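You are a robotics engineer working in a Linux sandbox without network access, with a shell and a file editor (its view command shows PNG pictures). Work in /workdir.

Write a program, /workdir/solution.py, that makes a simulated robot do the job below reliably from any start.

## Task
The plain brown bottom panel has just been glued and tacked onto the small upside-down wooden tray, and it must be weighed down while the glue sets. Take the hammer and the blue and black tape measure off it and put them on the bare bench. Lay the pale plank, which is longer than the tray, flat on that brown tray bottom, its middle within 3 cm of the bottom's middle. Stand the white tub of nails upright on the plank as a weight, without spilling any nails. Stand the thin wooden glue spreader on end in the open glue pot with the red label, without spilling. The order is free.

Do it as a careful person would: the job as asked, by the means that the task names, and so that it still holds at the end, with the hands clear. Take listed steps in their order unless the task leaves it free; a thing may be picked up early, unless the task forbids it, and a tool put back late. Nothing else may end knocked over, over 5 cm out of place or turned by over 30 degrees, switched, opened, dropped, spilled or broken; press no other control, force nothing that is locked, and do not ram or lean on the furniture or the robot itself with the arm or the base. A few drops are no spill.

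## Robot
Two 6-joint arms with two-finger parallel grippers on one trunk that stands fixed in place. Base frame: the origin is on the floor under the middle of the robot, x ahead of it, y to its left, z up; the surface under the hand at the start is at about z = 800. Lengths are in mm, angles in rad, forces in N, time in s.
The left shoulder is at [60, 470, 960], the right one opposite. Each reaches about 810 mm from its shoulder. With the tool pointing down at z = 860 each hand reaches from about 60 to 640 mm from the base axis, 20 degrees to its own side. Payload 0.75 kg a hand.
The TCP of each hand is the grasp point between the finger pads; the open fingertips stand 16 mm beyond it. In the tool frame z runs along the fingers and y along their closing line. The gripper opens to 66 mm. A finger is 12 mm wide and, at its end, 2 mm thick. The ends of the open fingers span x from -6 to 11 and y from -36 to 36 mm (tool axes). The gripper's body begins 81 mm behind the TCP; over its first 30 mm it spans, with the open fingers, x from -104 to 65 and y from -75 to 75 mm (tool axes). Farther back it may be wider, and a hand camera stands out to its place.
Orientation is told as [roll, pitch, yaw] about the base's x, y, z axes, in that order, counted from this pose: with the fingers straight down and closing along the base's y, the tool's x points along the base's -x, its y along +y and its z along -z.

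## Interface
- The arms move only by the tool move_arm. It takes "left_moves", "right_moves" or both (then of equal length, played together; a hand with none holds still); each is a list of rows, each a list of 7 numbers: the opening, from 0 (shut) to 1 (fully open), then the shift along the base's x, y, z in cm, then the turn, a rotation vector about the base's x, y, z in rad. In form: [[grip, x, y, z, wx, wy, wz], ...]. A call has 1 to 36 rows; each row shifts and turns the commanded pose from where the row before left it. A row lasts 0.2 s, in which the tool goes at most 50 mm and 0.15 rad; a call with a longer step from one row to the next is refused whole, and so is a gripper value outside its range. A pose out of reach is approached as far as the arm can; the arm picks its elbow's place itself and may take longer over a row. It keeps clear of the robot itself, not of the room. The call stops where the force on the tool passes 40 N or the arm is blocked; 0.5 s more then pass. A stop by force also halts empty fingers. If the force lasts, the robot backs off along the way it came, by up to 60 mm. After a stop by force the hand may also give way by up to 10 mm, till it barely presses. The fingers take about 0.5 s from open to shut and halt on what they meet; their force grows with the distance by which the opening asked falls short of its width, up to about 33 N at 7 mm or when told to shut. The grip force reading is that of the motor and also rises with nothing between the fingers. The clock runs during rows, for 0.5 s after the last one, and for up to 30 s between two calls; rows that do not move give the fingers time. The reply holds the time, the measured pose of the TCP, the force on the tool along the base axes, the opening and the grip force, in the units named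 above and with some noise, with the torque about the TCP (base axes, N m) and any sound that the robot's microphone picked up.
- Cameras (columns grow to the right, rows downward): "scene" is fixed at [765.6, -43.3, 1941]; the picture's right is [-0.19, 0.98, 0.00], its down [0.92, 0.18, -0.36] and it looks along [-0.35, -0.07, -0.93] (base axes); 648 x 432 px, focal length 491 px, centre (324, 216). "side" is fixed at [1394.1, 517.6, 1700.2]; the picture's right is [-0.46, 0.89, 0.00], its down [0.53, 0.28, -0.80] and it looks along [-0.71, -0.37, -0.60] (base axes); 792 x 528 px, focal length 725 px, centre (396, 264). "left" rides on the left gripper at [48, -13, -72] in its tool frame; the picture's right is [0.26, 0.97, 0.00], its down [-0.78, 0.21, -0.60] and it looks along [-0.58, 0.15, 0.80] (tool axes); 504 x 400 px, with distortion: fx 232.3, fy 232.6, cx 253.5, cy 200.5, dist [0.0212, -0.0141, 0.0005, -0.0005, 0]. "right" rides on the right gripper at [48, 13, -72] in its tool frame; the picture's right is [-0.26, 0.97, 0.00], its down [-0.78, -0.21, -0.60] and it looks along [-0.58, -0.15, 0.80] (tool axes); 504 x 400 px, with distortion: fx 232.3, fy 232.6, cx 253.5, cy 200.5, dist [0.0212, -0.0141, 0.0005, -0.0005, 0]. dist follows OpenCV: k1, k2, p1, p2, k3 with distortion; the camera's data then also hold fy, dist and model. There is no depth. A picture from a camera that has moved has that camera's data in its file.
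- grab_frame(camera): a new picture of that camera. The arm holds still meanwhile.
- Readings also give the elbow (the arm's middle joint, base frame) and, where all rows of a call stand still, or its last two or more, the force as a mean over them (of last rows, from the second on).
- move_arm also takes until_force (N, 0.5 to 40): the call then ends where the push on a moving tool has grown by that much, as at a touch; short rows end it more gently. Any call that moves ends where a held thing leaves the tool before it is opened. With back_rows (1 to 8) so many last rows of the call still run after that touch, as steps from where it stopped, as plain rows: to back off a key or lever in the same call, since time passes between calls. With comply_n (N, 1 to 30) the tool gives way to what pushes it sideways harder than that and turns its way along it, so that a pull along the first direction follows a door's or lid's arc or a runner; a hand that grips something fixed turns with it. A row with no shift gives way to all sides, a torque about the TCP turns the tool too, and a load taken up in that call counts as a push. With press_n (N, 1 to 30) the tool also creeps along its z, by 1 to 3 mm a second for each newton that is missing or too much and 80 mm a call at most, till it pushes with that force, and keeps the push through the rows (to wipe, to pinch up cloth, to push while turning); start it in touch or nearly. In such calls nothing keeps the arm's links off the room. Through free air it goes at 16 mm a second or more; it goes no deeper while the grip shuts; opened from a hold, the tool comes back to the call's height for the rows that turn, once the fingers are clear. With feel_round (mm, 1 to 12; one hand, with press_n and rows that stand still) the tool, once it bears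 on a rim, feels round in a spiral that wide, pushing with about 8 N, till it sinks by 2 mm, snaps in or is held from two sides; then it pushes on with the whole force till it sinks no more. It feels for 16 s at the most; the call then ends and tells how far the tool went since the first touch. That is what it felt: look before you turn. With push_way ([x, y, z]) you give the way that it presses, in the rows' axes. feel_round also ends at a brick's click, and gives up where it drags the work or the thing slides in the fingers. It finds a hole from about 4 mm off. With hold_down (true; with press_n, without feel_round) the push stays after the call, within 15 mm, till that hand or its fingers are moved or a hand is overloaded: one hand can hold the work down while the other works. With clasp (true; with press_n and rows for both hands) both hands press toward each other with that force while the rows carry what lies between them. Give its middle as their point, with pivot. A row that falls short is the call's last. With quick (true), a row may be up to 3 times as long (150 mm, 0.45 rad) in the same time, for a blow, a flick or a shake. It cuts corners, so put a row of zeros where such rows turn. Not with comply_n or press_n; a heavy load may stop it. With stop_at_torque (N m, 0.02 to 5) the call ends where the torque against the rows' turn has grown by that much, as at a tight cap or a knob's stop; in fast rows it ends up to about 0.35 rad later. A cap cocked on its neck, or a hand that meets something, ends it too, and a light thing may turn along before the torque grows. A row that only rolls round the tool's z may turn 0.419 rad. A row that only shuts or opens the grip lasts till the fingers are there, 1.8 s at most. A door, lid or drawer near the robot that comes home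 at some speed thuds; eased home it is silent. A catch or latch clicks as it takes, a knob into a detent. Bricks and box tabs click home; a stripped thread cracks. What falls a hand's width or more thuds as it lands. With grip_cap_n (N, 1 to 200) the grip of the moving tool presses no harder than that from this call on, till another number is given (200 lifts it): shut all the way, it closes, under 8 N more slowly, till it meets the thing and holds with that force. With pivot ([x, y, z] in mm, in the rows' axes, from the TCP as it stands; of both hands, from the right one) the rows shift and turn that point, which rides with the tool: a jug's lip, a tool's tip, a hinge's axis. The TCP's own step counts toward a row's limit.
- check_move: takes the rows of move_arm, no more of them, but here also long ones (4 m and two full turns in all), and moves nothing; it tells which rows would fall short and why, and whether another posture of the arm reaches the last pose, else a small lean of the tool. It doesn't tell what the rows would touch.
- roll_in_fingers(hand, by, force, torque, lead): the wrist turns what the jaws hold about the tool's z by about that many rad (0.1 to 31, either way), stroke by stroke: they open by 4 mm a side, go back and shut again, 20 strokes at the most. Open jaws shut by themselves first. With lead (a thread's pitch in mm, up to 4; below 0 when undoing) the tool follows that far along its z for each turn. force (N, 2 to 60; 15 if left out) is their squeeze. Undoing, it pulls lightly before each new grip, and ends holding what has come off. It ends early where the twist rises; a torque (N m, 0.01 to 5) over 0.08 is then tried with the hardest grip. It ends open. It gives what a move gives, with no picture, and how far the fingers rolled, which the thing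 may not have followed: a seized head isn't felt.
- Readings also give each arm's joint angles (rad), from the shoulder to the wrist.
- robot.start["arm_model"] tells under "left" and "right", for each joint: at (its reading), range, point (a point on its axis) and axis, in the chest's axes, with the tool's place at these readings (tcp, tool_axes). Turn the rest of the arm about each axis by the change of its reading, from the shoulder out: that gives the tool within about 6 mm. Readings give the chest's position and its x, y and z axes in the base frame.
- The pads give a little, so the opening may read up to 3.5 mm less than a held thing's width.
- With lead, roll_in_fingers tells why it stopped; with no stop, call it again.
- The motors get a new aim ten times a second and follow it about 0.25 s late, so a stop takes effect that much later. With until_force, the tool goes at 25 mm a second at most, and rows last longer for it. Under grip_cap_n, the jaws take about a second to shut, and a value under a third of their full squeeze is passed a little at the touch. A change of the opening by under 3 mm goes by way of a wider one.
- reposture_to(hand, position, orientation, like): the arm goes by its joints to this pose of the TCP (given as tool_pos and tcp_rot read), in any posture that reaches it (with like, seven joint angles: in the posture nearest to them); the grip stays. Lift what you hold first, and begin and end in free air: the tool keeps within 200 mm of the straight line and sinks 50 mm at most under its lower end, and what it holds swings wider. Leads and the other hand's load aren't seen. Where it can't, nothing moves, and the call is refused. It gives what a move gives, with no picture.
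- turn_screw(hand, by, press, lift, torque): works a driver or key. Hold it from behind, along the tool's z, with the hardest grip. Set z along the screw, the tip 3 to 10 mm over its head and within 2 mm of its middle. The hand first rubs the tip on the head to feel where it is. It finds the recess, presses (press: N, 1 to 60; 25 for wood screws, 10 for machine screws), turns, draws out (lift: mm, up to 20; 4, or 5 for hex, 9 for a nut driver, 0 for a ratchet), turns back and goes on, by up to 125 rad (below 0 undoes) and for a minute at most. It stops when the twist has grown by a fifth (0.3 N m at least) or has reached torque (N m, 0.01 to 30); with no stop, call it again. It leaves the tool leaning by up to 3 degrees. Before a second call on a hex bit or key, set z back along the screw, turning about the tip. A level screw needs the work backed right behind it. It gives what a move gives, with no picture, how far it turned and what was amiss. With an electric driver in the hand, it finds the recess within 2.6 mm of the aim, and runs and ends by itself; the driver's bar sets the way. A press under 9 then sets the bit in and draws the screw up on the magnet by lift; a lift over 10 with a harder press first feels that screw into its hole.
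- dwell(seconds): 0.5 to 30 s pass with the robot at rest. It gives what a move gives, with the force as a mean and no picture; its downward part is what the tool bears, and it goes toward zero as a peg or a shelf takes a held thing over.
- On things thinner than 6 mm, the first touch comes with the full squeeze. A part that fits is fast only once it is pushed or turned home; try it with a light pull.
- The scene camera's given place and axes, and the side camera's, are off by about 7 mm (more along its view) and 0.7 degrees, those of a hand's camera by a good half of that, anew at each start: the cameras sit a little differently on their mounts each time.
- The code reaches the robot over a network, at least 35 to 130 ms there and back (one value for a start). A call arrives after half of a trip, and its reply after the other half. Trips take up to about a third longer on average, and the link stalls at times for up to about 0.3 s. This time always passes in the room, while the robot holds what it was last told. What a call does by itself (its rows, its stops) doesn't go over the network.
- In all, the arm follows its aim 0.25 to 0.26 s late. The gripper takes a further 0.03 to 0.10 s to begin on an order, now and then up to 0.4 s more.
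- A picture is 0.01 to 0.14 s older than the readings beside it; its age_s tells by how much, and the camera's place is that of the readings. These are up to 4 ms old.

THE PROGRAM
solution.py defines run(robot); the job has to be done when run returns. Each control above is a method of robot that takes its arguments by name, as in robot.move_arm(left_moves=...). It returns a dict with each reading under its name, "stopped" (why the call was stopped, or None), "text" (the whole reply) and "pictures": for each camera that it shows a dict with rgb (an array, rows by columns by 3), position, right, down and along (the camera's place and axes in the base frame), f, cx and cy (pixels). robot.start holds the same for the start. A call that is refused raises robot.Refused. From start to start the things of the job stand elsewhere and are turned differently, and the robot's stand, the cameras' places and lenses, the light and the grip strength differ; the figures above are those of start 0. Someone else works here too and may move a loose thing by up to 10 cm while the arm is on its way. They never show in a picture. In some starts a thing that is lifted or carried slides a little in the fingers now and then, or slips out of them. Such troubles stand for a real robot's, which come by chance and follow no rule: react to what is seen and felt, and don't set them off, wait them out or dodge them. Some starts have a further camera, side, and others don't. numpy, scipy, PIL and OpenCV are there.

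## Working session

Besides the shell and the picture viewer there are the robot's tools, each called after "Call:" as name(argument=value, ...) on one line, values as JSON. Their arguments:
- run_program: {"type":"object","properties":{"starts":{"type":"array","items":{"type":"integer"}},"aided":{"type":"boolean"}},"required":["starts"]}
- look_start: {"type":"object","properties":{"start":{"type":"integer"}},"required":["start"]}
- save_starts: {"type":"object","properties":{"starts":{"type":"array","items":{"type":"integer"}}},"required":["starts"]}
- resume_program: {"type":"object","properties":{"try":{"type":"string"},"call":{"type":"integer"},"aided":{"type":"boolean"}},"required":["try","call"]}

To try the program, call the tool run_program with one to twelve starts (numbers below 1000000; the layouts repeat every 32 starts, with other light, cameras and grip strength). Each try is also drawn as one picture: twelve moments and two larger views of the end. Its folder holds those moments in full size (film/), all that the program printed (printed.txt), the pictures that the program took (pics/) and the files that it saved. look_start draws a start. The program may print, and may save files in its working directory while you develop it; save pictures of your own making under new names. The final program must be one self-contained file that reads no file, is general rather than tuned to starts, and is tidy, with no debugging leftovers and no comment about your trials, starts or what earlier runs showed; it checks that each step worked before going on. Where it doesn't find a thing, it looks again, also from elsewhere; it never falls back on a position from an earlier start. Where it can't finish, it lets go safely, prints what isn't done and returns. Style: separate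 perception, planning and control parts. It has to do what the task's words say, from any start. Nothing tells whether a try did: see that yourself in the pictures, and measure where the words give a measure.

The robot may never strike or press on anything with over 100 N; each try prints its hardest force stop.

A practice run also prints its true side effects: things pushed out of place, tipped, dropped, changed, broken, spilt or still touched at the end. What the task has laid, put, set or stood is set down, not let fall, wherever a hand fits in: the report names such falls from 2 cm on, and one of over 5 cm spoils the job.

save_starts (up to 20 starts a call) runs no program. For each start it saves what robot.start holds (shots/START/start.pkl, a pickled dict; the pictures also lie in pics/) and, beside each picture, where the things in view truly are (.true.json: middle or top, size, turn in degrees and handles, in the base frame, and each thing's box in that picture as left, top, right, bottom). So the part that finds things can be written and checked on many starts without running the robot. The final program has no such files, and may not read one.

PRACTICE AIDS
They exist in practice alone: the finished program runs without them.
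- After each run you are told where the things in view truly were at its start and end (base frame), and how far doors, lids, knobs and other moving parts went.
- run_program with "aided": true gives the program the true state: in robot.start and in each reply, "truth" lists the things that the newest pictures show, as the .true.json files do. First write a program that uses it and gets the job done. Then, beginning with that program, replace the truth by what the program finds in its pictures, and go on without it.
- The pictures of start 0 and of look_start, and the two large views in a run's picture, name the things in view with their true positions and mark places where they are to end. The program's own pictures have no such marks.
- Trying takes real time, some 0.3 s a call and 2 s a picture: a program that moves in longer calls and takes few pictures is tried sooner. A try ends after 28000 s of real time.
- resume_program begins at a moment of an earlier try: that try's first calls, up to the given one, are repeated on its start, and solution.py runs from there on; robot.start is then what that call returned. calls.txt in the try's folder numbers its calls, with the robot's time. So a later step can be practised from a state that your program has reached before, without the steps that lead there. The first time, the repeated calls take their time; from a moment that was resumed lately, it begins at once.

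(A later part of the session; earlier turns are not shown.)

```bash
cd /workdir && cat src/f_arm.py src/g_plan.py
```

```text
from e_world import *


# ======================================================================================
# Planning
# ======================================================================================

class Arm:
    """Kinematics of one arm in its elbow-up posture, and what has been learnt of its readings' error."""

    UPPER, FOREARM, HAND, ELBOW_OFFSET = 305.9, 300.0, 200.0, 0.196
    EASY_STRETCH, FULL_STRETCH = 545.0, 586.0

    def __init__(self, start, side):
        model = start['arm_model'][side]
        chest = frame(np.array(start['chest axes']).T, start['chest position'])
        self.side = side
        self.shoulder = apply(chest, model['point'])[1]
        self.limits = np.delete(model['range'], 2, 0)
        self.limits[4, 0] = 0.2
        count = len(self._causes(np.zeros(6)))
        self._amounts, self._doubt = np.zeros(count), np.eye(count)

    def joints(self, poses):
        """The joint angles for tool poses."""
        x, y, z = np.moveaxis(self._wrist(poses), -1, 0)
        cosine = (x * x + y * y + z * z - self.UPPER ** 2 - self.FOREARM ** 2) / (2 * self.UPPER * self.FOREARM)
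        bend = np.arccos(np.clip(cosine, -1, 1))
        upper = np.arctan2(np.hypot(x, y), z) - np.arctan2(np.sin(bend), self.UPPER / self.FOREARM + np.cos(bend))
        waist = np.arctan2(y, x)
        wrist = about(Y, -upper - bend) @ about(Z, -waist) @ poses[..., :3, :3]
        return np.stack([waist, upper - self.ELBOW_OFFSET, bend + self.ELBOW_OFFSET,
                         np.arctan2(wrist[..., 1, 2], wrist[..., 0, 2]), np.arccos(np.clip(wrist[..., 2, 2], -1, 1)),
                         np.arctan2(wrist[..., 2, 1], -wrist[..., 2, 0])], -1)

    def _wrist(self, poses):
        return poses[..., :3, 3] - self.HAND * poses[..., :3, 2] - self.shoulder

    def stretch(self, poses):
        return length(self._wrist(poses))

    def links(self, joints):
        """The tool's pose, and for every joint a point on its axis and that axis."""
        waist, shoulder, elbow, twist, bend, roll = np.moveaxis(joints, -1, 0)
        plane = about(Z, waist)
        forearm = plane @ about(Y, shoulder + elbow)
        hand = forearm @ about(Z, twist) @ about(Y, bend)
        elbow_place = self.shoulder + self.UPPER * (plane @ about(Y, shoulder + self.ELBOW_OFFSET))[..., 2]
        wrist_place = elbow_place + self.FOREARM * forearm[..., 2]
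        points = np.broadcast_arrays(self.shoulder, self.shoulder, elbow_place, *[wrist_place] * 3)
        axes = plane[..., 2], plane[..., 1], plane[..., 1], forearm[..., 2], hand[..., 1], hand[..., 2]
        tool = frame(hand @ about(Z, roll), wrist_place + self.HAND * hand[..., 2])
        return tool, np.stack(points, -2), np.stack(axes, -2)

    def tightness(self, poses):
        """How near the arm is to each of its limits in these poses: 0 well within it, 1 at the last safe point."""
        readings = moved(poses, -self._error(poses))
        joints, wrist = self.joints(readings), self._wrist(readings)
        slack = np.minimum(joints - self.limits[:, 0], self.limits[:, 1] - joints).min(-1)
        return np.maximum([(length(wrist) - self.EASY_STRETCH) / (self.FULL_STRETCH - self.EASY_STRETCH),
                           (0.4 - slack) / 0.28, (190 - length(wrist[..., :2])) / 80, (240 - length(wrist)) / 70], 0)

    def strain(self, poses):
        """A cost for holding the tool in each pose: 0 well within reach, infinite beyond it."""
        tightness = self.tightness(poses)
        return np.where(tightness.max(0) < 1, 2 * (tightness ** 2).sum(0), np.inf)

    def _causes(self, joints):
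        """The error of the tool's pose that a usual amount of each of its causes gives."""
        tool, points, axes = self.links(joints)
        place, middle = tool[..., None, :3, 3], np.array([450, 0, BENCH])
        tool_axes = np.swapaxes(tool[..., :3, :3], -1, -2)
        base_axes = np.broadcast_to(np.eye(3), tool_axes.shape)

        def shifted(ways):
            return np.concatenate([ways, 0 * ways], -1)

        def turned(axes, points):
            return np.concatenate([np.cross(axes, place - points), axes], -1)

        map_error = 12 * shifted(base_axes), 0.005 * turned(base_axes, middle), 0.007 * shifted(place - middle)
        joint_zeros = 0.025 * turned(axes, points)
        sag = (0.003 * turned(axes, points) * length((place - points)[..., :2])[..., None] / 400)[..., 1:3, :]
        mount_error = shifted(tool_axes), 0.003 * turned(tool_axes, place)
        return np.concatenate([*map_error, joint_zeros, sag, *mount_error], -2)

    def learn(self, reading, true, covariance):
        """Take in where the tool truly was at a reading, by a Kalman filter."""
        causes = self._causes(self.joints(reading))
        self._doubt += 0.002 * np.eye(len(causes))
        total = causes.T @ self._doubt @ causes + covariance + np.diag((0.5 * STEP_SCALE) ** 2)
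        gain = self._doubt @ causes @ np.linalg.inv(total)
        self._amounts += gain @ (difference(reading, true) - self._amounts @ causes)
        self._doubt -= gain @ total @ gain.T

    def doubt(self, reading):
        """How far, in mm, the bench may lie from where the hand's camera expects it."""
        causes = self._causes(self.joints(reading))
        return length(np.sqrt(np.diag(causes.T @ self._doubt @ causes)) / STEP_SCALE)

    def _error(self, readings):
        return self._amounts @ self._causes(self.joints(readings))

    def true(self, readings):
        return moved(readings, self._error(readings))

    def reading(self, poses):
        """What the tool's pose will read when it truly is at these poses."""
        return moved(poses, -self._error(moved(poses, -self._error(poses))))
from f_arm import *


LIFT = 24.0
PARKED = (130, 770, 1120, 1.2)
LOOKOUTS = [[(330, 470, 1070, 0), (330, 400, 1100, -1.2)], [(400, 150, 1040, -2.0), (470, 450, 1040, 1.3)]]


def station(side, x, y, z, yaw):
    """A pose with the fingers down, given for the left hand and mirrored for the right."""
    sign = 1 if side == 'left' else -1
    return frame(about(Z, sign * yaw) @ TOOL_DOWN, (x, sign * y, z))


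class Options(NamedTuple):
    """Poses to choose from, each with a cost."""
    poses: np.ndarray
    costs: np.ndarray

    @classmethod
    def of(cls, pairs):
        poses, costs = zip(*pairs)
        return cls(np.array(poses), np.array(costs, float))

    def best(self, count):
        order = np.argsort(self.costs)[:count]
        order = order[np.isfinite(self.costs[order])]
        return Options(self.poses[order], self.costs[order])


class Handling(NamedTuple):
    """How a kind of thing is taken hold of."""
    grasps: Options       # tool poses in the thing's frame
    width: tuple          # what the opening reads with the thing held
    opening: float        # the opening before and after
    standoff: float       # how far the hand backs off to be clear of it
    speed: float          # mm a row with the thing held


def grasp(tips, azimuth, lean, tilt, opening):
    """A tool pose with the fingertips at a point, or as near as they get above the surface.

    The hand's camera faces the azimuth, the fingers lean that way and tilt across it.
    """
    rotation = about(Z, azimuth) @ about(X, tilt) @ about(Y, -lean) @ TOOL_DOWN
    pose = frame(rotation, tips - rotation @ FINGERTIPS)
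    return shift(max(0, 2.5 - apply(pose, finger_skin(opening))[:, 2].min()) * Z) @ pose


ALL_TURNS = frame(about(Z, np.radians(range(0, 360, 15))))
LEANS = np.radians([-28, -20, -10, 0, 10, 20, 28, 34, 40, 46, 52])


def cross_grasps(holds, opening, tilts, skews=(0,)):
    """Grasps across a thing. A hold is a point for the fingertips, the way the thing runs there, and a cost."""
    return Options.of(
        (grasp(tips, way + end + skew, lean, tilt, opening), cost + 2 * lean ** 2 + (8 + 6 * cost) * abs(tilt) + 3 * abs(skew))
        for (tips, way, cost), end, lean, tilt, skew in product(holds, (0, np.pi), LEANS, tilts, skews))


def hammer_grasps(side):
    """Grasps near the hammer's centre of mass: on the neck of the handle, or on the blunt end of the head."""
    holds = [((x, 0, 0), 0, (x - 26) / 10) for x in (26, 33, 42, 54)] + [((0, -28 * side, 0), np.pi / 2, 1.2)]
    return cross_grasps(holds, 48, (0, -0.1, 0.1), (0, -0.2, 0.2, -0.4, 0.4))


def plank_grasps():
    holds = [((x, 0, height), 0, abs(x) / 20 + height / 10 - 0.5) for x, height in product(range(-45, 46, 15), (5, 10))]
    return cross_grasps(holds, 66, (0, -0.07, 0.07, -0.14, 0.14, -0.2, 0.2))


def rim_grasps(depth=27.0):
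    radius = TUB_WALL - TUB_SLOPE * depth
    return Options.of(
        (grasp(about(Z, angle) @ (radius, 0, TUB.height - depth), angle + way * np.pi / 2, lean, way * TUB_SLOPE, 26),
         3 * lean ** 2) for angle, way, lean in product(np.radians(range(0, 360, 15)), (1, -1), LEANS))


def spreader_grasps():
    """Grasps on the clean part, at best leaning so that the hand stays above the pot when the spreader hangs upright."""
    holds = [(-42, 0), (-32, 0.6), (-58, 0.4), (-78, 1), (-5, 2), (30, 2.5)]
    leans = [(0, 30, 0), (0, 20, 0.3), (0, 10, 0.9), (0, 0, 1.6), (0, -12, 2.6),
             (np.pi, -25, 1.5), (np.pi, -12, 2), (np.pi, 0, 2.5), (np.pi, 12, 3)]
    return Options.of((grasp((x, 0, 0), azimuth + skew, np.radians(lean), tilt, 40), cost + more + 3 * abs(skew) + 8 * abs(tilt))
                      for (x, cost), (azimuth, lean, more), skew, tilt
                      in product(holds, leans, (0, -0.25, 0.25), (0, -0.15, 0.15)))


HANDLING = {
    TAPE: Handling(cross_grasps([((x, 0, 27), 0, abs(x) / 20) for x in (-8, 0, 8)], 58, (0, -0.1, 0.1), (0, -0.2, 0.2)),
                   (26, 38), 58, 62, 22),
    HAMMERS[0]: Handling(hammer_grasps(1), (15, 33), 48, 50, 20),
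    HAMMERS[1]: Handling(hammer_grasps(-1), (15, 33), 48, 50, 20),
    PLANK: Handling(plank_grasps(), (47, 59), 66, 45, 20),
    TUB: Handling(rim_grasps(), (1, 9), 26, 55, 14),
    SPREADER: Handling(spreader_grasps(), (9, 22), 40, 45, 22)}


class Goal(NamedTuple):
    """Where a thing may be set down."""
    places: Options
    on: tuple = ()                # the thing that it goes on or in
    hover: float = LIFT           # the height from which it is lowered there
    retreat: float = 0.0          # how much farther than usual the hand backs off from there


def bench_goal(world, thing, arms, reserved=(), shunned=()):
    """Bare bench near a thing, within reach of these arms and out of the way of what is still to be done."""
    shape = thing.shape
    turns = np.radians(range(0, 360, 15) if shape.period else [0])
    poses = frame(about(Z, heading(thing.pose) + turns), level_grid((280, -700), (760, 700), 15).reshape(-1, 1, 3))
    poses = poses[world.room(apply(poses, [shape.middle])[..., 0, :]) > 20]
    costs = length(poses[:, :2, 3] - thing.place[:2]) / 150 + 0.4 * np.abs(wrapped(heading(poses) - heading(thing.pose)))
    for arm in arms:
        distance = length(poses[:, :2, 3] - arm.shoulder[:2])
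        costs += 4 * ramp(distance, 520, 740) + ramp(distance, 330, 230)
    for place, radius in shunned:
        costs += 3 * ramp(length(apply(poses, [shape.middle])[:, 0, :2] - place), radius + 60, radius - 60)
    for other in (world.things[name] for name in ('nail tub', 'glue pot') if name in world.things and name != thing.name):
        way = np.linspace(thing.middle, apply(poses, [shape.middle])[:, 0], 12)
        costs += 3 * ramp(length((way - other.place)[..., :2]).min(0) - other.shape.radius, 60, 10)
    outline = shape.skin[np.unique(np.round(shape.skin / (20, 20, 40)), axis=0, return_index=True)[1]]
    room = world.room(apply(poses, outline[outline[:, 2] < 25])).min(-1)
    poses, costs = Options(poses, np.where(room > 12, costs + ramp(room, 40, 12), np.inf)).best(2500)
    for other in [other for other in world.things.values() if other.name != thing.name] + list(reserved):
        gaps = clearance(poses, outline, other.bodies)
        costs += np.where(gaps > 12, 0.5 * ramp(gaps, 35, 12), np.inf)
        if other.name in ('plank', 'nail tub', 'glue spreader') and other.place[2] < BENCH + 10:
            costs += 3 * ramp(gaps, 15 + 0.7 * shape.height, 12)
    if not shape.period:
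        poses, costs = Options(poses, costs).best(60)
        return Goal(Options((poses[:, None] @ ALL_TURNS).reshape(-1, 4, 4), np.repeat(costs, len(ALL_TURNS))))
    return Goal(Options(poses, costs).best(500))


def plank_room(world):
    """The plank as it is to lie on the tray, and the space below it."""
    return [Thing(PLANK, raised(world.things['tray'].pose, height)) for height in (11, TRAY.height)]


def aside_goal(world, thing, arm):
    """A place on the bare bench that leaves room for the plank on the tray, and for the hammer if that is to follow."""
    reserved = plank_room(world)
    shared = [(arm.shoulder[:2] * (1, -1), 700)]
    hammer = world.things.get('hammer', thing)
    if hammer.name != thing.name and world.support(hammer):
        reserved += [Thing(hammer.shape, pose) for pose in bench_goal(world, hammer, [arm], reserved, shared).places.poses[:1]]
    return bench_goal(world, thing, [arm], reserved, shared)


def plank_goal(world, thing, arm):
    """On the tray's middle, along it where that is possible, and clear of what stands beside the tray."""
    poses, costs = Options.of(
        (world.things['tray'].pose @ frame(about(Z, end + skew), (x, y, TRAY.height)), 5 * abs(skew) + np.hypot(x, y) / 8)
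        for end, skew, (x, y) in product((0, np.pi), np.radians([0, -7, 7, -14, 14]),
                                         [(0, 0), (12, 0), (-12, 0), (0, 10), (0, -10)]))
    gaps = clearance(poses, PLANK.skin, world.bodies('plank', 'tray'))
    return Goal(Options(poses, np.where(gaps > 12, costs + ramp(gaps, 25, 12), np.inf)).best(len(poses)), ('tray',))


def tub_in_the_way(world):
    return bool(world.support(world.things['nail tub'])) or not len(plank_goal(world, None, None).places.poses)


def tub_goal(world, thing, arm):
    plank = world.things['plank']
    middle = (inverse(plank.pose) @ world.things['tray'].pose)[0, 3]
    return Goal(Options.of((plank.pose @ shift((middle + x, 0, PLANK.height)) @ turned, abs(x) / 12)
                           for x, turned in product(range(-24, 25, 12), ALL_TURNS)), ('plank',))


def pot_goal(world, thing, arm):
    tip = world.things['glue pot'].place + POT_FLOOR * Z
    return Goal(Options.of((frame(about(Z, angle) @ about(Y, np.pi / 2), tip) @ shift(-SPREADER_TIP), 0)
                           for angle in np.radians(range(0, 360, 10))), ('glue pot',), POT.height + 28, 60)


def clearance(poses, points, bodies):
    """For each tool pose, the least distance of points that ride with the tool from the bodies."""
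    places = apply(poses, points)
    result = np.full(len(poses), 60.0)
    for body in bodies:
        near = ((places.min(1) < body.high + 40) & (places.max(1) > body.low - 40)).all(-1)
        if near.any():
            result[near] = np.minimum(result[near], body.distance(places[near]).min(-1))
    return result


class Leg(NamedTuple):
    """A move to a pose, either straight or along the arc that the joints make."""
    end: np.ndarray
    by_joints: bool = False

    def path(self, arm, start):
        way = difference(start, self.end)
        count = int(max(length(way[:3]) / 12, length(way[3:]) / 0.06)) + 2
        if not self.by_joints:
            return blend(start, self.end, count)
        first, last = arm.joints(start), arm.joints(self.end)
        return arm.links(np.linspace(first, last, max(count, int(np.abs(last - first).max() / 0.06))))[0]


class Planner:
    """Chooses grasps, places and clear ways for one arm among the known things."""

    def __init__(self, arm, world):
        self.arm, self.world = arm, world

    def reachable(self, path):
        turns = np.abs(np.diff(self.arm.joints(path), axis=0))
        tightness = self.arm.tightness(path)
        return (tightness < np.maximum(tightness[:, :1], 1) + 0.03).all() and turns.max() < 0.4

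    def route(self, start, end, opening, load=None):
        """The lowest clear way between two poses in free air, with a load given in the tool's frame."""
        bodies = FURNITURE + self.world.bodies(load.name if load else '')
        points = np.concatenate([PALM_SKIN, finger_skin(opening)] + ([load.skin] if load else []))
        margin = min(20, clearance(np.array([start, end]), points, bodies).min() - 3)
        low, high = sorted((start[2, 3], end[2, 3]))
        for level in np.r_[np.arange(low, high - 10, 50), high + np.array([0, 15, 30, 50, 75, 105, 140])]:
            first, last = (raised(pose, max(0, level - pose[2, 3])) for pose in (start, end))
            legs = [Leg(first), Leg(last, not load or load.shape is SPREADER), Leg(end)]
            if not legs[1].by_joints and length(difference(first, last)[3:]) > 2.5:
                legs.insert(1, Leg(blend(first, last, 3)[1]))
            paths = [leg.path(self.arm, before.end) for before, leg in zip([Leg(start), *legs], legs)]
            if all(map(self.reachable, paths)) and clearance(np.concatenate(paths), points, bodies).min() > margin:
                return [leg for leg, path in zip(legs, paths) if not np.allclose(path[0], path[-1], atol=0.01)]
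        return None

    def highest(self, pose, most):
        """A pose raised by as much, up to a limit, as the arm can."""
        poses = raised(pose, np.linspace(0, most, 11)[:, None])
        tightness = self.arm.tightness(poses).max(0)
        return poses[np.cumprod(tightness[1:] < max(0.9, tightness[0] + 0.12)).sum()]

    def escape(self, start, end):
        """A way up and over everything, for a hand that is too near something for a planned route."""
        return [Leg(self.highest(start, max(end[2, 3] - start[2, 3], 0))), Leg(end, True)]

    def crowding(self, poses, thing):
        """A cost for going in to these tool poses round a thing, and out again; infinite if the hand would touch."""
        handling = HANDLING[thing.shape]
        fingers = finger_skin(handling.opening)
        beside = [body for body in FURNITURE + self.world.bodies(thing.name) if body.high[2] > thing.place[2] + 3]
        beneath = [body for body in FURNITURE + self.world.bodies(thing.name) if body not in beside]
        gaps = np.min([np.minimum(clearance(stage, fingers, beside),
                                  clearance(stage, PALM_SKIN, beside + beneath + thing.bodies) - 5)
                       for stage in (backed(poses, share * handling.standoff) for share in (0, 0.5, 1))], 0)
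        return np.where(gaps > 1.5, ramp(gaps, 20, 8) + 4 * ramp(gaps, 8, 1.5), np.inf)

    def grasps(self, thing, goal):
        """The workable grasps of a thing that promise best for taking it to a goal, as tool poses in its frame."""
        handling = HANDLING[thing.shape]
        poses = thing.pose @ handling.grasps.poses
        costs = handling.grasps.costs + np.max([self.arm.strain(stage) for stage in (
            poses, backed(poses, handling.standoff), raised(poses, 30))], 0)
        grasps, costs = Options(handling.grasps.poses, costs).best(700)
        if not len(grasps):
            return Options(grasps, costs)
        some = np.s_[::len(goal.places.poses) // 50 + 1]
        hovers = raised(goal.places.poses[some] @ grasps[:, None], goal.hover)
        onward = np.minimum((goal.places.costs[some] + self.arm.strain(hovers)).min(1), 12)
        kept = np.argsort(costs + onward)[:300]
        grasps, costs, onward = grasps[kept], costs[kept] + self.crowding(thing.pose @ grasps[kept], thing), onward[kept]
        for share in () if thing.shape is TUB else (0, 0.3, 0.6):
            gaps = clearance(backed(grasps, share * handling.standoff), finger_skin(handling.opening), thing.shape.bodies)
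            costs[gaps < 2.5] = np.inf
        kept = np.argsort(costs + onward)[:min(60, np.isfinite(costs).sum())]
        return Options(grasps[kept], costs[kept])

    def deliveries(self, shape, starts, holds, goal):
        """Workable ways to take a thing to its goal, the best first.

        starts are the tool's poses once it is lifted, holds the tool's poses in the thing's frame.
        Yields (cost, index of the hold, place, route to above the place).
        """
        if not len(goal.places.poses):
            return
        handling = HANDLING[shape]
        ends = goal.places.poses @ holds[:, None]
        hovers = raised(ends, goal.hover)
        travel = length(self.arm.joints(hovers) - self.arm.joints(starts.poses)[:, None])
        costs = starts.costs[:, None] + goal.places.costs + 0.3 * travel + np.maximum(*map(self.arm.strain, (ends, hovers)))
        checked = routed = 0
        for flat in np.argsort(costs, axis=None):
            i, j = np.unravel_index(flat, costs.shape)
            checked += 1
            if not np.isfinite(costs[i, j]) or checked > 600 or routed > 30:
                return
            placed = Thing(shape, goal.places.poses[j])
            cost = costs[i, j] + self.crowding(ends[i, j][None], placed)[0]
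            if np.isfinite(cost + self.arm.strain(backed(ends[i, j], handling.standoff + goal.retreat))):
                routed += 1
                load = Thing(shape, inverse(holds[i]))
                route = self.route(starts.poses[i], hovers[i, j], handling.width[1], load)
                if route is not None:
                    yield cost, i, placed, route

    def transfer(self, thing, goal):
        """The cheapest of the first few plans that take a thing to its goal: (cost, grasp), or None."""
        grasps = self.grasps(thing, goal) if len(goal.places.poses) else goal.places
        if not len(grasps.poses):
            return None
        lifted = Options(raised(thing.pose @ grasps.poses, LIFT), grasps.costs)
        plans = [(cost, grasps.poses[i]) for cost, i, _, _ in
                 islice(self.deliveries(thing.shape, lifted, aligned(thing.shape, grasps.poses), goal), 4)]
        return min(plans, key=lambda plan: plan[0], default=None)

    def delivery(self, tool, load, goal):
        """The best way on to its goal for a thing that is held: (the thing as placed, route), or None."""
        ways = self.deliveries(load.shape, Options(tool[None], np.zeros(1)), inverse(load.pose)[None], goal)
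        best = min(islice(ways, 4), key=lambda way: way[0], default=None)
        return best and best[2:]


def aligned(shape, grasps):
    """Grasps as they turn out once the fingers have squared a flat-sided thing."""
    if shape is TUB:
        return grasps
    square = about(Z, -wrapped(np.arctan2(grasps[..., 1, 1], grasps[..., 0, 1]), np.pi / 2))
    tips = grasps[..., :3, :3] @ FINGERTIPS + grasps[..., :3, 3]
    return shift(tips) @ frame(square) @ shift(-tips) @ grasps


class Plan(NamedTuple):
    cost: float
    side: str
    grasp: np.ndarray
    goal: Callable                # gives the goal from the world as it then is


def best_plan(planners, thing, goal_for):
    """The cheapest plan of either arm. goal_for(world, thing, arm) gives the goal."""
    plans = []
    for planner in planners:
        found = planner.transfer(thing, goal_for(planner.world, thing, planner.arm))
        if found:
            plans.append(Plan(found[0], planner.arm.side, found[1], goal_for))
    return min(plans, key=lambda plan: plan.cost, default=None)


def plan_step(planners, thing, goal_for):
    """Plan to take a thing to its goal; or, if that is hard, to a spot on the bench from which it is easy."""
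    best = best_plan(planners, thing, goal_for)
    if goal_for is aside_goal or (best and best.cost < 4):
        return best
    world, tried = planners[0].world, []
    reserved = [] if thing.shape is PLANK else plank_room(world)
    for pose in bench_goal(world, thing, [planner.arm for planner in planners], reserved).places.poses:
        if len(tried) == 8 or any(length(pose[:2, 3] - other) < 50 for other in tried + [thing.place[:2]]):
            continue
        tried.append(pose[:2, 3])
        second = best_plan(planners, Thing(thing.shape, pose), goal_for)
        first = second and best_plan(planners, thing, partial(spot_goal, pose))
        if first and (not best or first.cost + second.cost + 1 < best.cost):
            best = first._replace(cost=first.cost + second.cost + 1)
    return best


def spot_goal(pose, world, thing, arm):
    return Goal(Options.of((pose @ turned, 0) for turned in ALL_TURNS[:1 if thing.shape.period else None]))
```

```bash
cd /workdir && cat src/d_hand_view.py src/e_world.py src/z_debug.py; cat tools/dbg.sh
```

```text
from c_view import *


class BenchMap:
    """The bench's speckle as the scene camera shows it, laid out flat."""

    STEP = 1.5
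    GRID = level_grid((100, -1000), (1200, 1000), STEP)

    def __init__(self, view, bodies):
        self.speckle, self.valid = self.flatten(view, self.GRID, bodies)

    @staticmethod
    def flatten(view, grid, bodies):
        lit = cv2.erode((smooth(view.rgb.max(2), 1.5) > 75).astype(np.uint8), np.ones((7, 7)))
        pixels = view.project(grid)
        valid = view.frames(pixels) & (sample(lit * view.uncovered(bodies, 6), pixels) > 0.99)
        light = sample(view.tones[..., 0], pixels)
        return np.tanh((smooth(light, 1.0, valid) - smooth(light, 4.5, valid)) / 0.1) * valid, valid

    def matches(self, view, bodies, half, reach):
        """Bench points as the view takes them to lie, and where the map has them."""
        corner = np.clip(((view.eye[:2] - 450 - self.GRID[0, 0, :2]) / self.STEP).astype(int), 0, None)
        window = np.s_[corner[0]:corner[0] + 600, corner[1]:corner[1] + 600]
        grid, known = self.GRID[window], self.speckle[window]
        speckle, valid = self.flatten(view, grid, bodies)
        sharp = length(grid - view.eye) ** 2 < 3.6 * view.focal[0] * (view.eye[2] - BENCH)
        usable = cv2.blur((valid & sharp & self.valid[window]).astype(np.float32), (2 * half + 1,) * 2) > 0.85
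        seen, mapped, far = [], [], half + reach
        for i, j in product(range(far, len(grid) - far, half), range(far, grid.shape[1] - far, half)):
            if not usable[i, j]:
                continue
            score = cv2.matchTemplate(known[i - far:i + far + 1, j - far:j + far + 1],
                                      speckle[i - half:i + half + 1, j - half:j + half + 1], cv2.TM_CCOEFF_NORMED)
            a, b = np.unravel_index(score.argmax(), score.shape)
            if score[a, b] > 0.35 and 0 < a < 2 * reach and 0 < b < 2 * reach:
                before, after = score[[a - 1, a], [b, b - 1]], score[[a + 1, a], [b, b + 1]]
                peak = np.array([a, b]) + (after - before) / (2 * (2 * score[a, b] - after - before) + 1e-9)
                seen.append(grid[i, j])
                mapped.append(grid[i, j, :2] + self.STEP * (peak - reach))
        return np.reshape(seen, (-1, 3)), np.reshape(mapped, (-1, 2))

    def locate(self, view, bodies, reach):
        """Set a hand camera's pose by the speckle, sought within a reach.

        Returns the covariance of that pose, or None if the picture does not match the map.
        """
        assumed = view.pose
        for half, cells in ((13, int(reach / self.STEP)), (12, 5), (10, 3)):
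            seen, mapped = self.matches(view, bodies, half, cells)
            if len(seen) >= 8:
                agree = cv2.findHomography(seen[:, :2], mapped, cv2.RANSAC, 2.5)[1].ravel() > 0
            if len(seen) < 8 or agree.sum() < max(8, 0.15 * len(seen)):
                view.pose = assumed
                return None
            rays, mapped = (seen[agree] - view.eye) @ view.pose[:3, :3], mapped[agree]

            def misses(step):
                pose = moved(assumed, step)
                ways = rays @ pose[:3, :3].T
                hits = pose[:2, 3] + ways[:, :2] * ((BENCH - pose[2, 3]) / ways[:, 2:])
                return np.r_[(hits - mapped).ravel(), step / STEP_SCALE / 25]

            result = least_squares(misses, difference(assumed, view.pose), loss='cauchy', f_scale=0.8,
                                   x_scale=STEP_SCALE)
            view.pose = moved(assumed, result.x)
        if (np.abs(result.fun[:-6]) < 0.8).sum() < max(30, len(seen)):
            view.pose = assumed
            return None
        return np.linalg.inv(result.jac.T @ result.jac)


def finger_edges(opening):
    """Points on the fingers' edges as the hand's camera sees them: each with the edge's way and a point inside."""
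    edges = [((8.3, 2.1, 15.8), (18.75, 24.8, -36), 0.04, 0.6, 14), ((-1.5, 0, 15.8), (-19.9, 5.05, -36), 0.04, 0.85, 16),
             ((8.3, 0, 15.8), (-1.5, 0, 15.8), 0.25, 0.75, 5)]
    rows = []
    for side, (start, end, first, last, count) in product((1, -1), edges):
        start, end, inside = ((np.array(point) + opening / 2 * Y) * (1, side, 1) for point in (start, end, (2, 3, 0)))
        rows += [(start + share * (end - start), end - start, inside) for share in np.linspace(first, last, count)]
    return np.moveaxis(np.array(rows), 1, 0)


def locate_mount(view, mount, opening):
    """The camera's true pose on the gripper, from the dark fingers in its picture; None if they are unclear."""
    points, ways, inside = finger_edges(opening)
    brightness = view.rgb.max(2).astype(np.float32)
    spread, step = np.array([3, 3, 4, 0.005, 0.005, 0.005]), np.zeros(6)
    for reach in (30, 15, 6, 4):
        pixels, ahead, within = (view.project(p, moved(mount, step)) for p in (points, points + ways / 100, inside))
        normals = (ahead - pixels)[:, ::-1] * (1, -1)
        normals *= (np.sign(((pixels - within) * normals).sum(1)) / length(normals))[:, None]
        offsets = np.arange(-reach, reach + 0.01, 0.25)
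        profiles = sample(brightness, pixels[:, None] + offsets[:, None] * normals[:, None])
        dark = np.pad(profiles, ((0, 0), (6, 0)), 'edge')[:, :-14] < 95
        rises = (profiles[:, 8:] - profiles[:, :-8]) * dark * np.exp(-0.5 * (offsets[4:-4] / reach) ** 2)
        found = (rises.max(1) > 25) & view.frames(pixels)
        edges = pixels + offsets[4:-4][rises.argmax(1), None] * normals

        def misses(step):
            return np.r_[((view.project(points, moved(mount, step)) - edges) * normals).sum(1)[found], step / spread]

        result = least_squares(misses, step, loss='soft_l1', f_scale=reach / 6, x_scale=spread)
        step = result.x
    return moved(mount, step) if (np.abs(result.fun[:-6]) < 1).sum() > 0.75 * len(points) else None


def has_swung(before, after, mount, spreader):
    """Whether the spreader has swung between the finger pads, by its grain in two views of the hand's camera.

    The camera's mount and the spreader's pose in the first view are given in the tool's frame.
    """
    face = level_grid((-100, -4.5), (100, 4.6), 0.33, SPREADER.height)[::4]
    line = apply(spreader, face.mean(1))
    face = face[(length(line - mount[:3, 3]) < 115) & (length(line - FINGERTIPS) > 12)
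                & before.frames(before.project(line, mount), 8)]

    def grain(view, swing):
        pose = shift(PADS) @ frame(about(Y, swing)) @ shift(-PADS) @ spreader
        light = gaussian_filter(sample(smooth(view.tones[..., 0], 0.7), view.project(apply(pose, face), mount)), (2, 0))
        streaks = np.tanh((light - gaussian_filter(light, (0, 5))) / 0.03).ravel()
        return streaks / (length(streaks) + 1e-9)

    scores = [grain(before, 0) @ grain(after, swing) for swing in np.radians([0, *range(-40, 41, 4)])]
    return scores[0] < max(scores) - 0.12 or scores[0] < 0.25
from d_hand_view import *


LEAST_SCORE = {'tray': 0.8, 'plank': 1.0, 'nail tub': 1.05, 'tape measure': 0.9, 'hammer': 0.82,
               'glue pot': 0.8, 'glue spreader': 0.85}


class Rating(NamedTuple):
    """What the views say of a thing in a certain place."""
    thing: Thing
    edges: float          # how clearly its outline shows
    weight: float         # how much of its outline is in view, summed over the views
    colours: float        # how well its colours agree; None if they are hidden

    @property
    def surplus(self):
        least = LEAST_SCORE[self.thing.name]
        return self.edges + (least - 0.6 if self.colours is None else self.colours / 2) - least

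    @property
    def good(self):
        return self.colours is not None and self.surplus > 0 and self.edges > 0.45 and self.weight > 0.3

    @property
    def doubtful(self):
        return self.surplus < 0.1

    @property
    def merit(self):
        return (self.surplus + 0.25) * self.weight


class World:
    """Where the things of the job are, and where the bench is bare.

    things    the last known place of each thing
    lost      the things that no longer show there
    fallen    the things that slipped from the hand and have not been set down since
    """

    REGION = np.array([(200, -750), (850, 750)])
    RESTS_ON = {'tape measure': ['tray'], 'hammer': ['tray'], 'plank': ['tray'], 'nail tub': ['plank', 'tray']}
    ROOM_GRID = level_grid((150, -950), (950, 950), 5)

    def __init__(self):
        self.things, self.lost, self.fallen = {}, set(), set()
        self.map = self._room = self._backdrop = None

    def knows(self, *names):
        return all(name in self.things and name not in self.lost for name in names)

    def bodies(self, *but):
        return [body for name, thing in self.things.items() if name not in but for body in thing.bodies]

    def support(self, thing):
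        """The thing that another rests on; None for the bench."""
        for base in filter(None, map(self.things.get, self.RESTS_ON.get(thing.name, []))):
            if abs(base.top - thing.place[2]) < 8 and base.covers([thing.middle], 12)[0]:
                return base
        return None

    def height_above_ground(self, thing):
        """How far a thing could sink before it meets the bench or another thing."""
        skin = thing.skin
        grounds = [np.where(other.covers(skin), other.top, BENCH) for other in self.things.values()
                   if other.name != thing.name]
        return (skin[:, 2] - np.max([np.full(len(skin), BENCH), *grounds], 0)).min()

    def offset(self, name, base):
        """Where a thing's foot is in the frame of the thing that should bear it; None if it rests elsewhere."""
        if not self.knows(name) or base not in self.things or self.support(self.things[name]) is not self.things[base]:
            return None
        return apply(inverse(self.things[base].pose), [self.things[name].place])[0, :2]

    def lies_aside(self, name):
        return self.knows(name) and name not in self.fallen and self.things[name].place[2] < BENCH + 5

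    def plank_laid(self):
        offset = self.offset('plank', 'tray')
        return offset is not None and length(offset) < 23 and 'plank' not in self.fallen

    def tub_stands(self):
        offset = self.offset('nail tub', 'plank')
        return offset is not None and (np.abs(offset) < (60, 16)).all() and 'nail tub' not in self.fallen

    def spreader_stands(self):
        return self.knows('glue spreader') and self.things['glue spreader'].shape is SPREADER_IN_POT

    def room(self, points):
        """How far points are from the nearest spot that is not bare bench."""
        return sample(self._room, (points[..., :2] - self.ROOM_GRID[0, 0, :2])[..., ::-1] / 5)

    def chart(self, scene):
        """Map the bench's speckle and its bare parts from a picture of the scene camera."""
        self.map = BenchMap(scene, self.bodies())
        if not self.spreader_stands():
            self._backdrop = scene
        pixels = scene.project(self.ROOM_GRID)
        foreign = np.maximum(scene.looks['odd'], scene.looks['flat'])
        bare = (smooth(sample(foreign, pixels), 0.8) < 0.5) & scene.frames(pixels)
        bare &= sample(scene.uncovered(self.bodies(), 0), pixels) > 0.5
        self._room = 5 * cv2.distanceTransform(bare.astype(np.uint8), cv2.DIST_L2, 5)

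    def put(self, thing):
        """Note that a thing has been set down. The spreader, once let go of in the pot, may lean any way."""
        upended = thing.shape is SPREADER and thing.top > BENCH + POT.height
        self.things[thing.name] = Thing(SPREADER_IN_POT, self.things['glue pot'].pose) if upended else thing
        self.fallen.discard(thing.name)

    def drop(self, name):
        """Note that a thing has fallen out of the hand: it lies somewhere below where it was."""
        held = self.things[name]
        level = frame(about(Z, heading(held.pose)), held.middle) @ shift(-held.shape.middle)
        self.things[name] = Thing(held.shape, raised(level, -self.height_above_ground(Thing(held.shape, level))))
        self.lost.add(name)
        self.fallen.add(name)

    def track(self, names, views, watched=()):
        """Follow known things to where the views show them, and note as lost those that should show and do not.

        Things that are watched are fitted anew and sought nearby even where they seem to be in place.
        """
        for name in SHAPES:
            if name not in names or not self.knows(name) or self.things[name].shape is SPREADER_IN_POT:
                continue
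            known = self._rate(self.things[name], views)
            if known.weight < 0.15 or (name not in watched and known.edges > 0.6):
                continue
            known = self._follow(known, views, 0.03 if name in watched else -0.1)
            self.things[name] = known.thing
            if known.edges < 0.42 and known.weight > 0.4:
                self.lost.add(name)

    def check_pot(self, scene):
        """Note the spreader as lost unless the pot's mouth, and little round it, has changed since it was empty."""
        if self.spreader_stands():
            mouth, around = (change(self._backdrop, scene, self.things['glue pot'].place + ring(*radii, POT.height))
                             for radii in ((0, 30), (42, 54)))
            if mouth - around < 0.15 or around > 0.45:
                self.lost.add('glue spreader')

    def find(self, names, views, reach):
        """Seek things within a reach of where they last were, or all over the bench if they are yet unseen."""
        for name in (name for name in SHAPES if name in names):
            last = self.things.get(name)
            found = self._search(name, views, self._around(last, reach) if last else self.REGION)
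            if found:
                self.things[name] = found.thing
                self.lost.discard(name)
            elif last:
                self.lost.add(name)

    def _around(self, thing, reach):
        return np.clip(thing.place[:2] + np.array([[-reach], [reach]]), *self.REGION)

    def _in_front(self, thing):
        """The bodies that may hide a part of a thing."""
        return [body for body in self.bodies(thing.name, *self.lost) if body.high[2] > thing.place[2] + 3]

    def _refit(self, thing, views):
        return fit_resting(views, thing, self._in_front(thing))

    def _rate(self, thing, views):
        bodies = self._in_front(thing)
        colours = [likeness(view, thing, bodies) for view in views if view.trust(thing.place)]
        colours = max((each for each in colours if each is not None), default=None)
        return Rating(thing, *edge_evidence(views, thing, bodies), colours)

    def _follow(self, known, views, leniency):
        """The rating of a resting thing after a new fit; or at another place nearby, if that is clearly better."""
        refitted = self._rate(self._refit(known.thing, views), views)
        if refitted.edges > max(known.edges - leniency, 0.55):
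            known = refitted
        other = self._search(known.thing.name, views, self._around(known.thing, 130), known.thing)
        better = other and other.merit > known.merit + 0.06 * known.weight
        return other if better and (known.doubtful or other.thing.overlaps(known.thing)) else known

    def _guesses(self, name, views, region):
        supports = [self.things[other] for other in self.RESTS_ON.get(name, []) if other in self.things]
        for view, shape, support in product(views, SHAPES[name], [None] + supports):
            low, high = np.clip(region, view.eye[:2] - view.range, view.eye[:2] + view.range)
            if support:
                low = np.maximum(low, support.bodies[0].low[:2] - shape.radius / 2)
                high = np.minimum(high, support.bodies[0].high[:2] + shape.radius / 2)
            if (high - low > 6).all():
                poses = candidates(view, shape, support.top if support else BENCH, low, high, 4)
                yield from (Thing(shape, pose) for pose in poses)

    def _slid(self, thing, views):
        """A long thing, moved along itself to where its ends show best."""
        if thing.shape.radius < 100:
            return thing
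        bodies = self._in_front(thing)
        slid = [Thing(thing.shape, thing.pose @ shift(step * X)) for step in sorted(range(-105, 106, 7), key=abs)]
        evidence = np.array([edge_evidence(views, each, bodies) for each in slid])
        return slid[np.argmax((evidence[:, 0] - 0.45) * evidence[:, 1])]

    def _search(self, name, views, region, known=None):
        """The rating of the likeliest place of a thing within a region; None if none is good enough."""
        guesses = [*self._guesses(name, views, region), *([self._slid(known, views)] if known else [])]
        ratings = [self._rate(self._refit(guess, views), views) for guess in guesses if self._possible(guess, 12)]
        return max((each for each in ratings if each.good and self._possible(each.thing, 7)),
                   key=lambda each: each.merit, default=None)

    def _possible(self, thing, overlap):
        """Whether a thing is borne by what is under it and runs through none of the things found before it."""
        earlier = filter(self.knows, list(SHAPES)[:list(SHAPES).index(thing.name)])
        if any(body.distance(thing.skin).min() < -overlap for name in earlier for body in self.things[name].bodies):
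            return False
        return thing.place[2] < BENCH + 5 or self.support(thing) is not None


# ---------------- development only ----------------
import os, pickle, time, traceback
np.set_printoptions(suppress=True, linewidth=200, precision=1)
_LOG, _STATES, _LINES = [], [], []
_CLOCK = [0.0]
_ALL = [shape for shapes in SHAPES.values() for shape in shapes] + [SPREADER_IN_POT]


def _slim(reply):
    reply = dict(reply)
    reply['pictures'] = {k: {a: b for a, b in v.items() if a != 'rgb'} for k, v in reply.get('pictures', {}).items()}
    return reply


class _Recorder:
    def __init__(self, robot):
        self._robot, self.start, self.Refused = robot, robot.start, robot.Refused
        _LOG.append(('start', {}, _slim(robot.start)))

    def __getattr__(self, name):
        def call(**kw):
            reply = getattr(self._robot, name)(**kw)
            _LOG.append((name, kw, _slim(reply)))
            _CLOCK[0] = reply.get('time_s', _CLOCK[0])
            if reply.get('stopped'):
                _say('STOPPED', reply['stopped'], '|', reply['text'][:300].replace('\n', ' '))
            for line in reply.get('text', '').split('\n'):
                if 'sound' in line or 'heard' in line or 'thud' in line:
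                    _say('SOUND', line)
            return reply
        return call


def _say(*a):
    _LINES.append(f'[{len(_LOG) - 1} t{_CLOCK[0]:.0f}] ' + ' '.join(map(str, a)))


_print = print


def print(*a):
    _say('PRINT', *a)
    _print(f't{_CLOCK[0]:.0f}', *a)


def _six(d):
    return np.r_[d[:3], np.degrees(d[3:])]


def _wrap(owner, name, after):
    inner = getattr(owner, name) if owner else globals()[name]

    def outer(*a, **k):
        result = inner(*a, **k)
        after(result, *a, **k)
        return result
    setattr(owner, name, outer) if owner else globals().__setitem__(name, outer)


def _truth(name):
    for _, _, reply in _LOG[::-1]:
        if 'truth' in reply:
            for t in reply['truth']:
                if t['name'] == name and 'centre' in t:
                    return f"TRUE {t['centre']} yaw {t['yaw']} tilt {t.get('tilt')} z {t.get('foot_top_z')}"
            break
    return ''


def _place(t):
    return f'{t.name[:9]} {apply(t.pose, [t.shape.middle])[0].round()} {np.degrees(heading(t.pose)):.0f}'


def _state(view, world, hand=None):
    _STATES.append(dict(
        call=len(_LOG) - 1, camera=hand.side if hand else 'scene', pose=view.pose, range=view.range,
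        blockers=[(b.corners, b.planes, m) for b, m in view._blockers],
        things={n: (_ALL.index(t.shape), t.pose) for n, t in world.things.items()},
        **(dict(mount=hand.mount, opening=hand.opening, load=hand.load and (_ALL.index(hand.load.shape), hand.load.pose)) if hand else {})))
    if hand and hand.load:
        t = world.things[hand.load.name]
        _say('HELD', _place(t), 'tilt', round(np.degrees(np.arccos(np.clip(t.pose[2, 2], -1, 1))), 1), _truth(t.name), 'open', hand.opening)


_wrap(Hand, 'look', lambda v, h: _state(v, h.world, h))
_wrap(Rig, 'scene', lambda v, rig: _state(v, rig.world))
_wrap(Hand, 'send', lambda r, h, steps: _say('   send', h.side[0], len(steps), _six(np.sum(steps, 0)), '->', h.pose[:3, 3], 'F', h.read('contact_force'), 'open', h.opening))
_wrap(Arm, 'learn', lambda r, arm, reading, true, cov: _say('  learn', arm.side[0], _six(difference(reading, true)), 'left over', _six(difference(arm.true(reading), true))))
_wrap(BenchMap, 'locate', lambda r, *a: r is None and _say('  locate FAILED'))
_wrap(None, 'locate_mount', lambda r, v, m, o: _say('  mount', None if r is None else _six(difference(m, r))))
_wrap(World, 'find', lambda r, w, names, views, *a: names and _say('find', [_place(w.things[n]) if w.knows(n) else n + ' MISSING' for n in names]))
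_wrap(World, 'track', lambda r, w, names, views, *a: _say('track lost', list(w.lost), [_place(t) for t in w.things.values()]))
_wrap(None, 'plan_step', lambda r, p, t, g: _say('PLAN', t.name, g.__name__, r and (r.side, float(round(r.cost, 1)), 'tips', apply(r.grasp, [FINGERTIPS])[0], 'z', r.grasp[:3, 2] * 10, 'direct', r.goal is g)))
_wrap(Hand, 'take', lambda r, h, t, g: _say('TAKEN', t.name, 'open', h.opening, 'grip', h.read('grasp_force')))
_wrap(None, 'change', lambda r, *a: _say('change', round(r, 2)))
_wrap(None, 'has_swung', lambda r, *a: _say('swung', r))
_wrap(Hand, 'settle', lambda r, h, pose, tol, *a: _say('  settled', tol, round(h.miss(pose), 1)))
_wrap(Hand, 'lower', lambda r, h, pose: _say('LOWERED', _six(difference(pose, h.pose)), _place(h.world.things[h.load.name])))
_run = run


def run(robot):
    try:
        _run(_Recorder(robot))
    except Exception:
        traceback.print_exc()
        _say(traceback.format_exc())
    print('cpu', round(time.process_time()), 'calls', len(_LOG))
    if 'REPLAY' not in os.environ:
        pickle.dump((_LOG, _STATES), open('log.pkl', 'wb'))
        open('debug.txt', 'w').write('\n'.join(_LINES) + '\n')
#!/bin/bash
# dbg.sh RUN from to [all]
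f=/workdir/runs/$1/debug.txt
awk -v a=${2:-0} -v b=${3:-99999} '{n=substr($1,2)+0; if(n>=a&&n<=b) print}' $f | if [ -z "$4" ]; then grep -v "  send\|  settled\|  learn\|locate FAILED\|  mount\|track lost \[\]"; else cat; fi | sed 's/  */ /g' | cut -c1-${W:-220}
```

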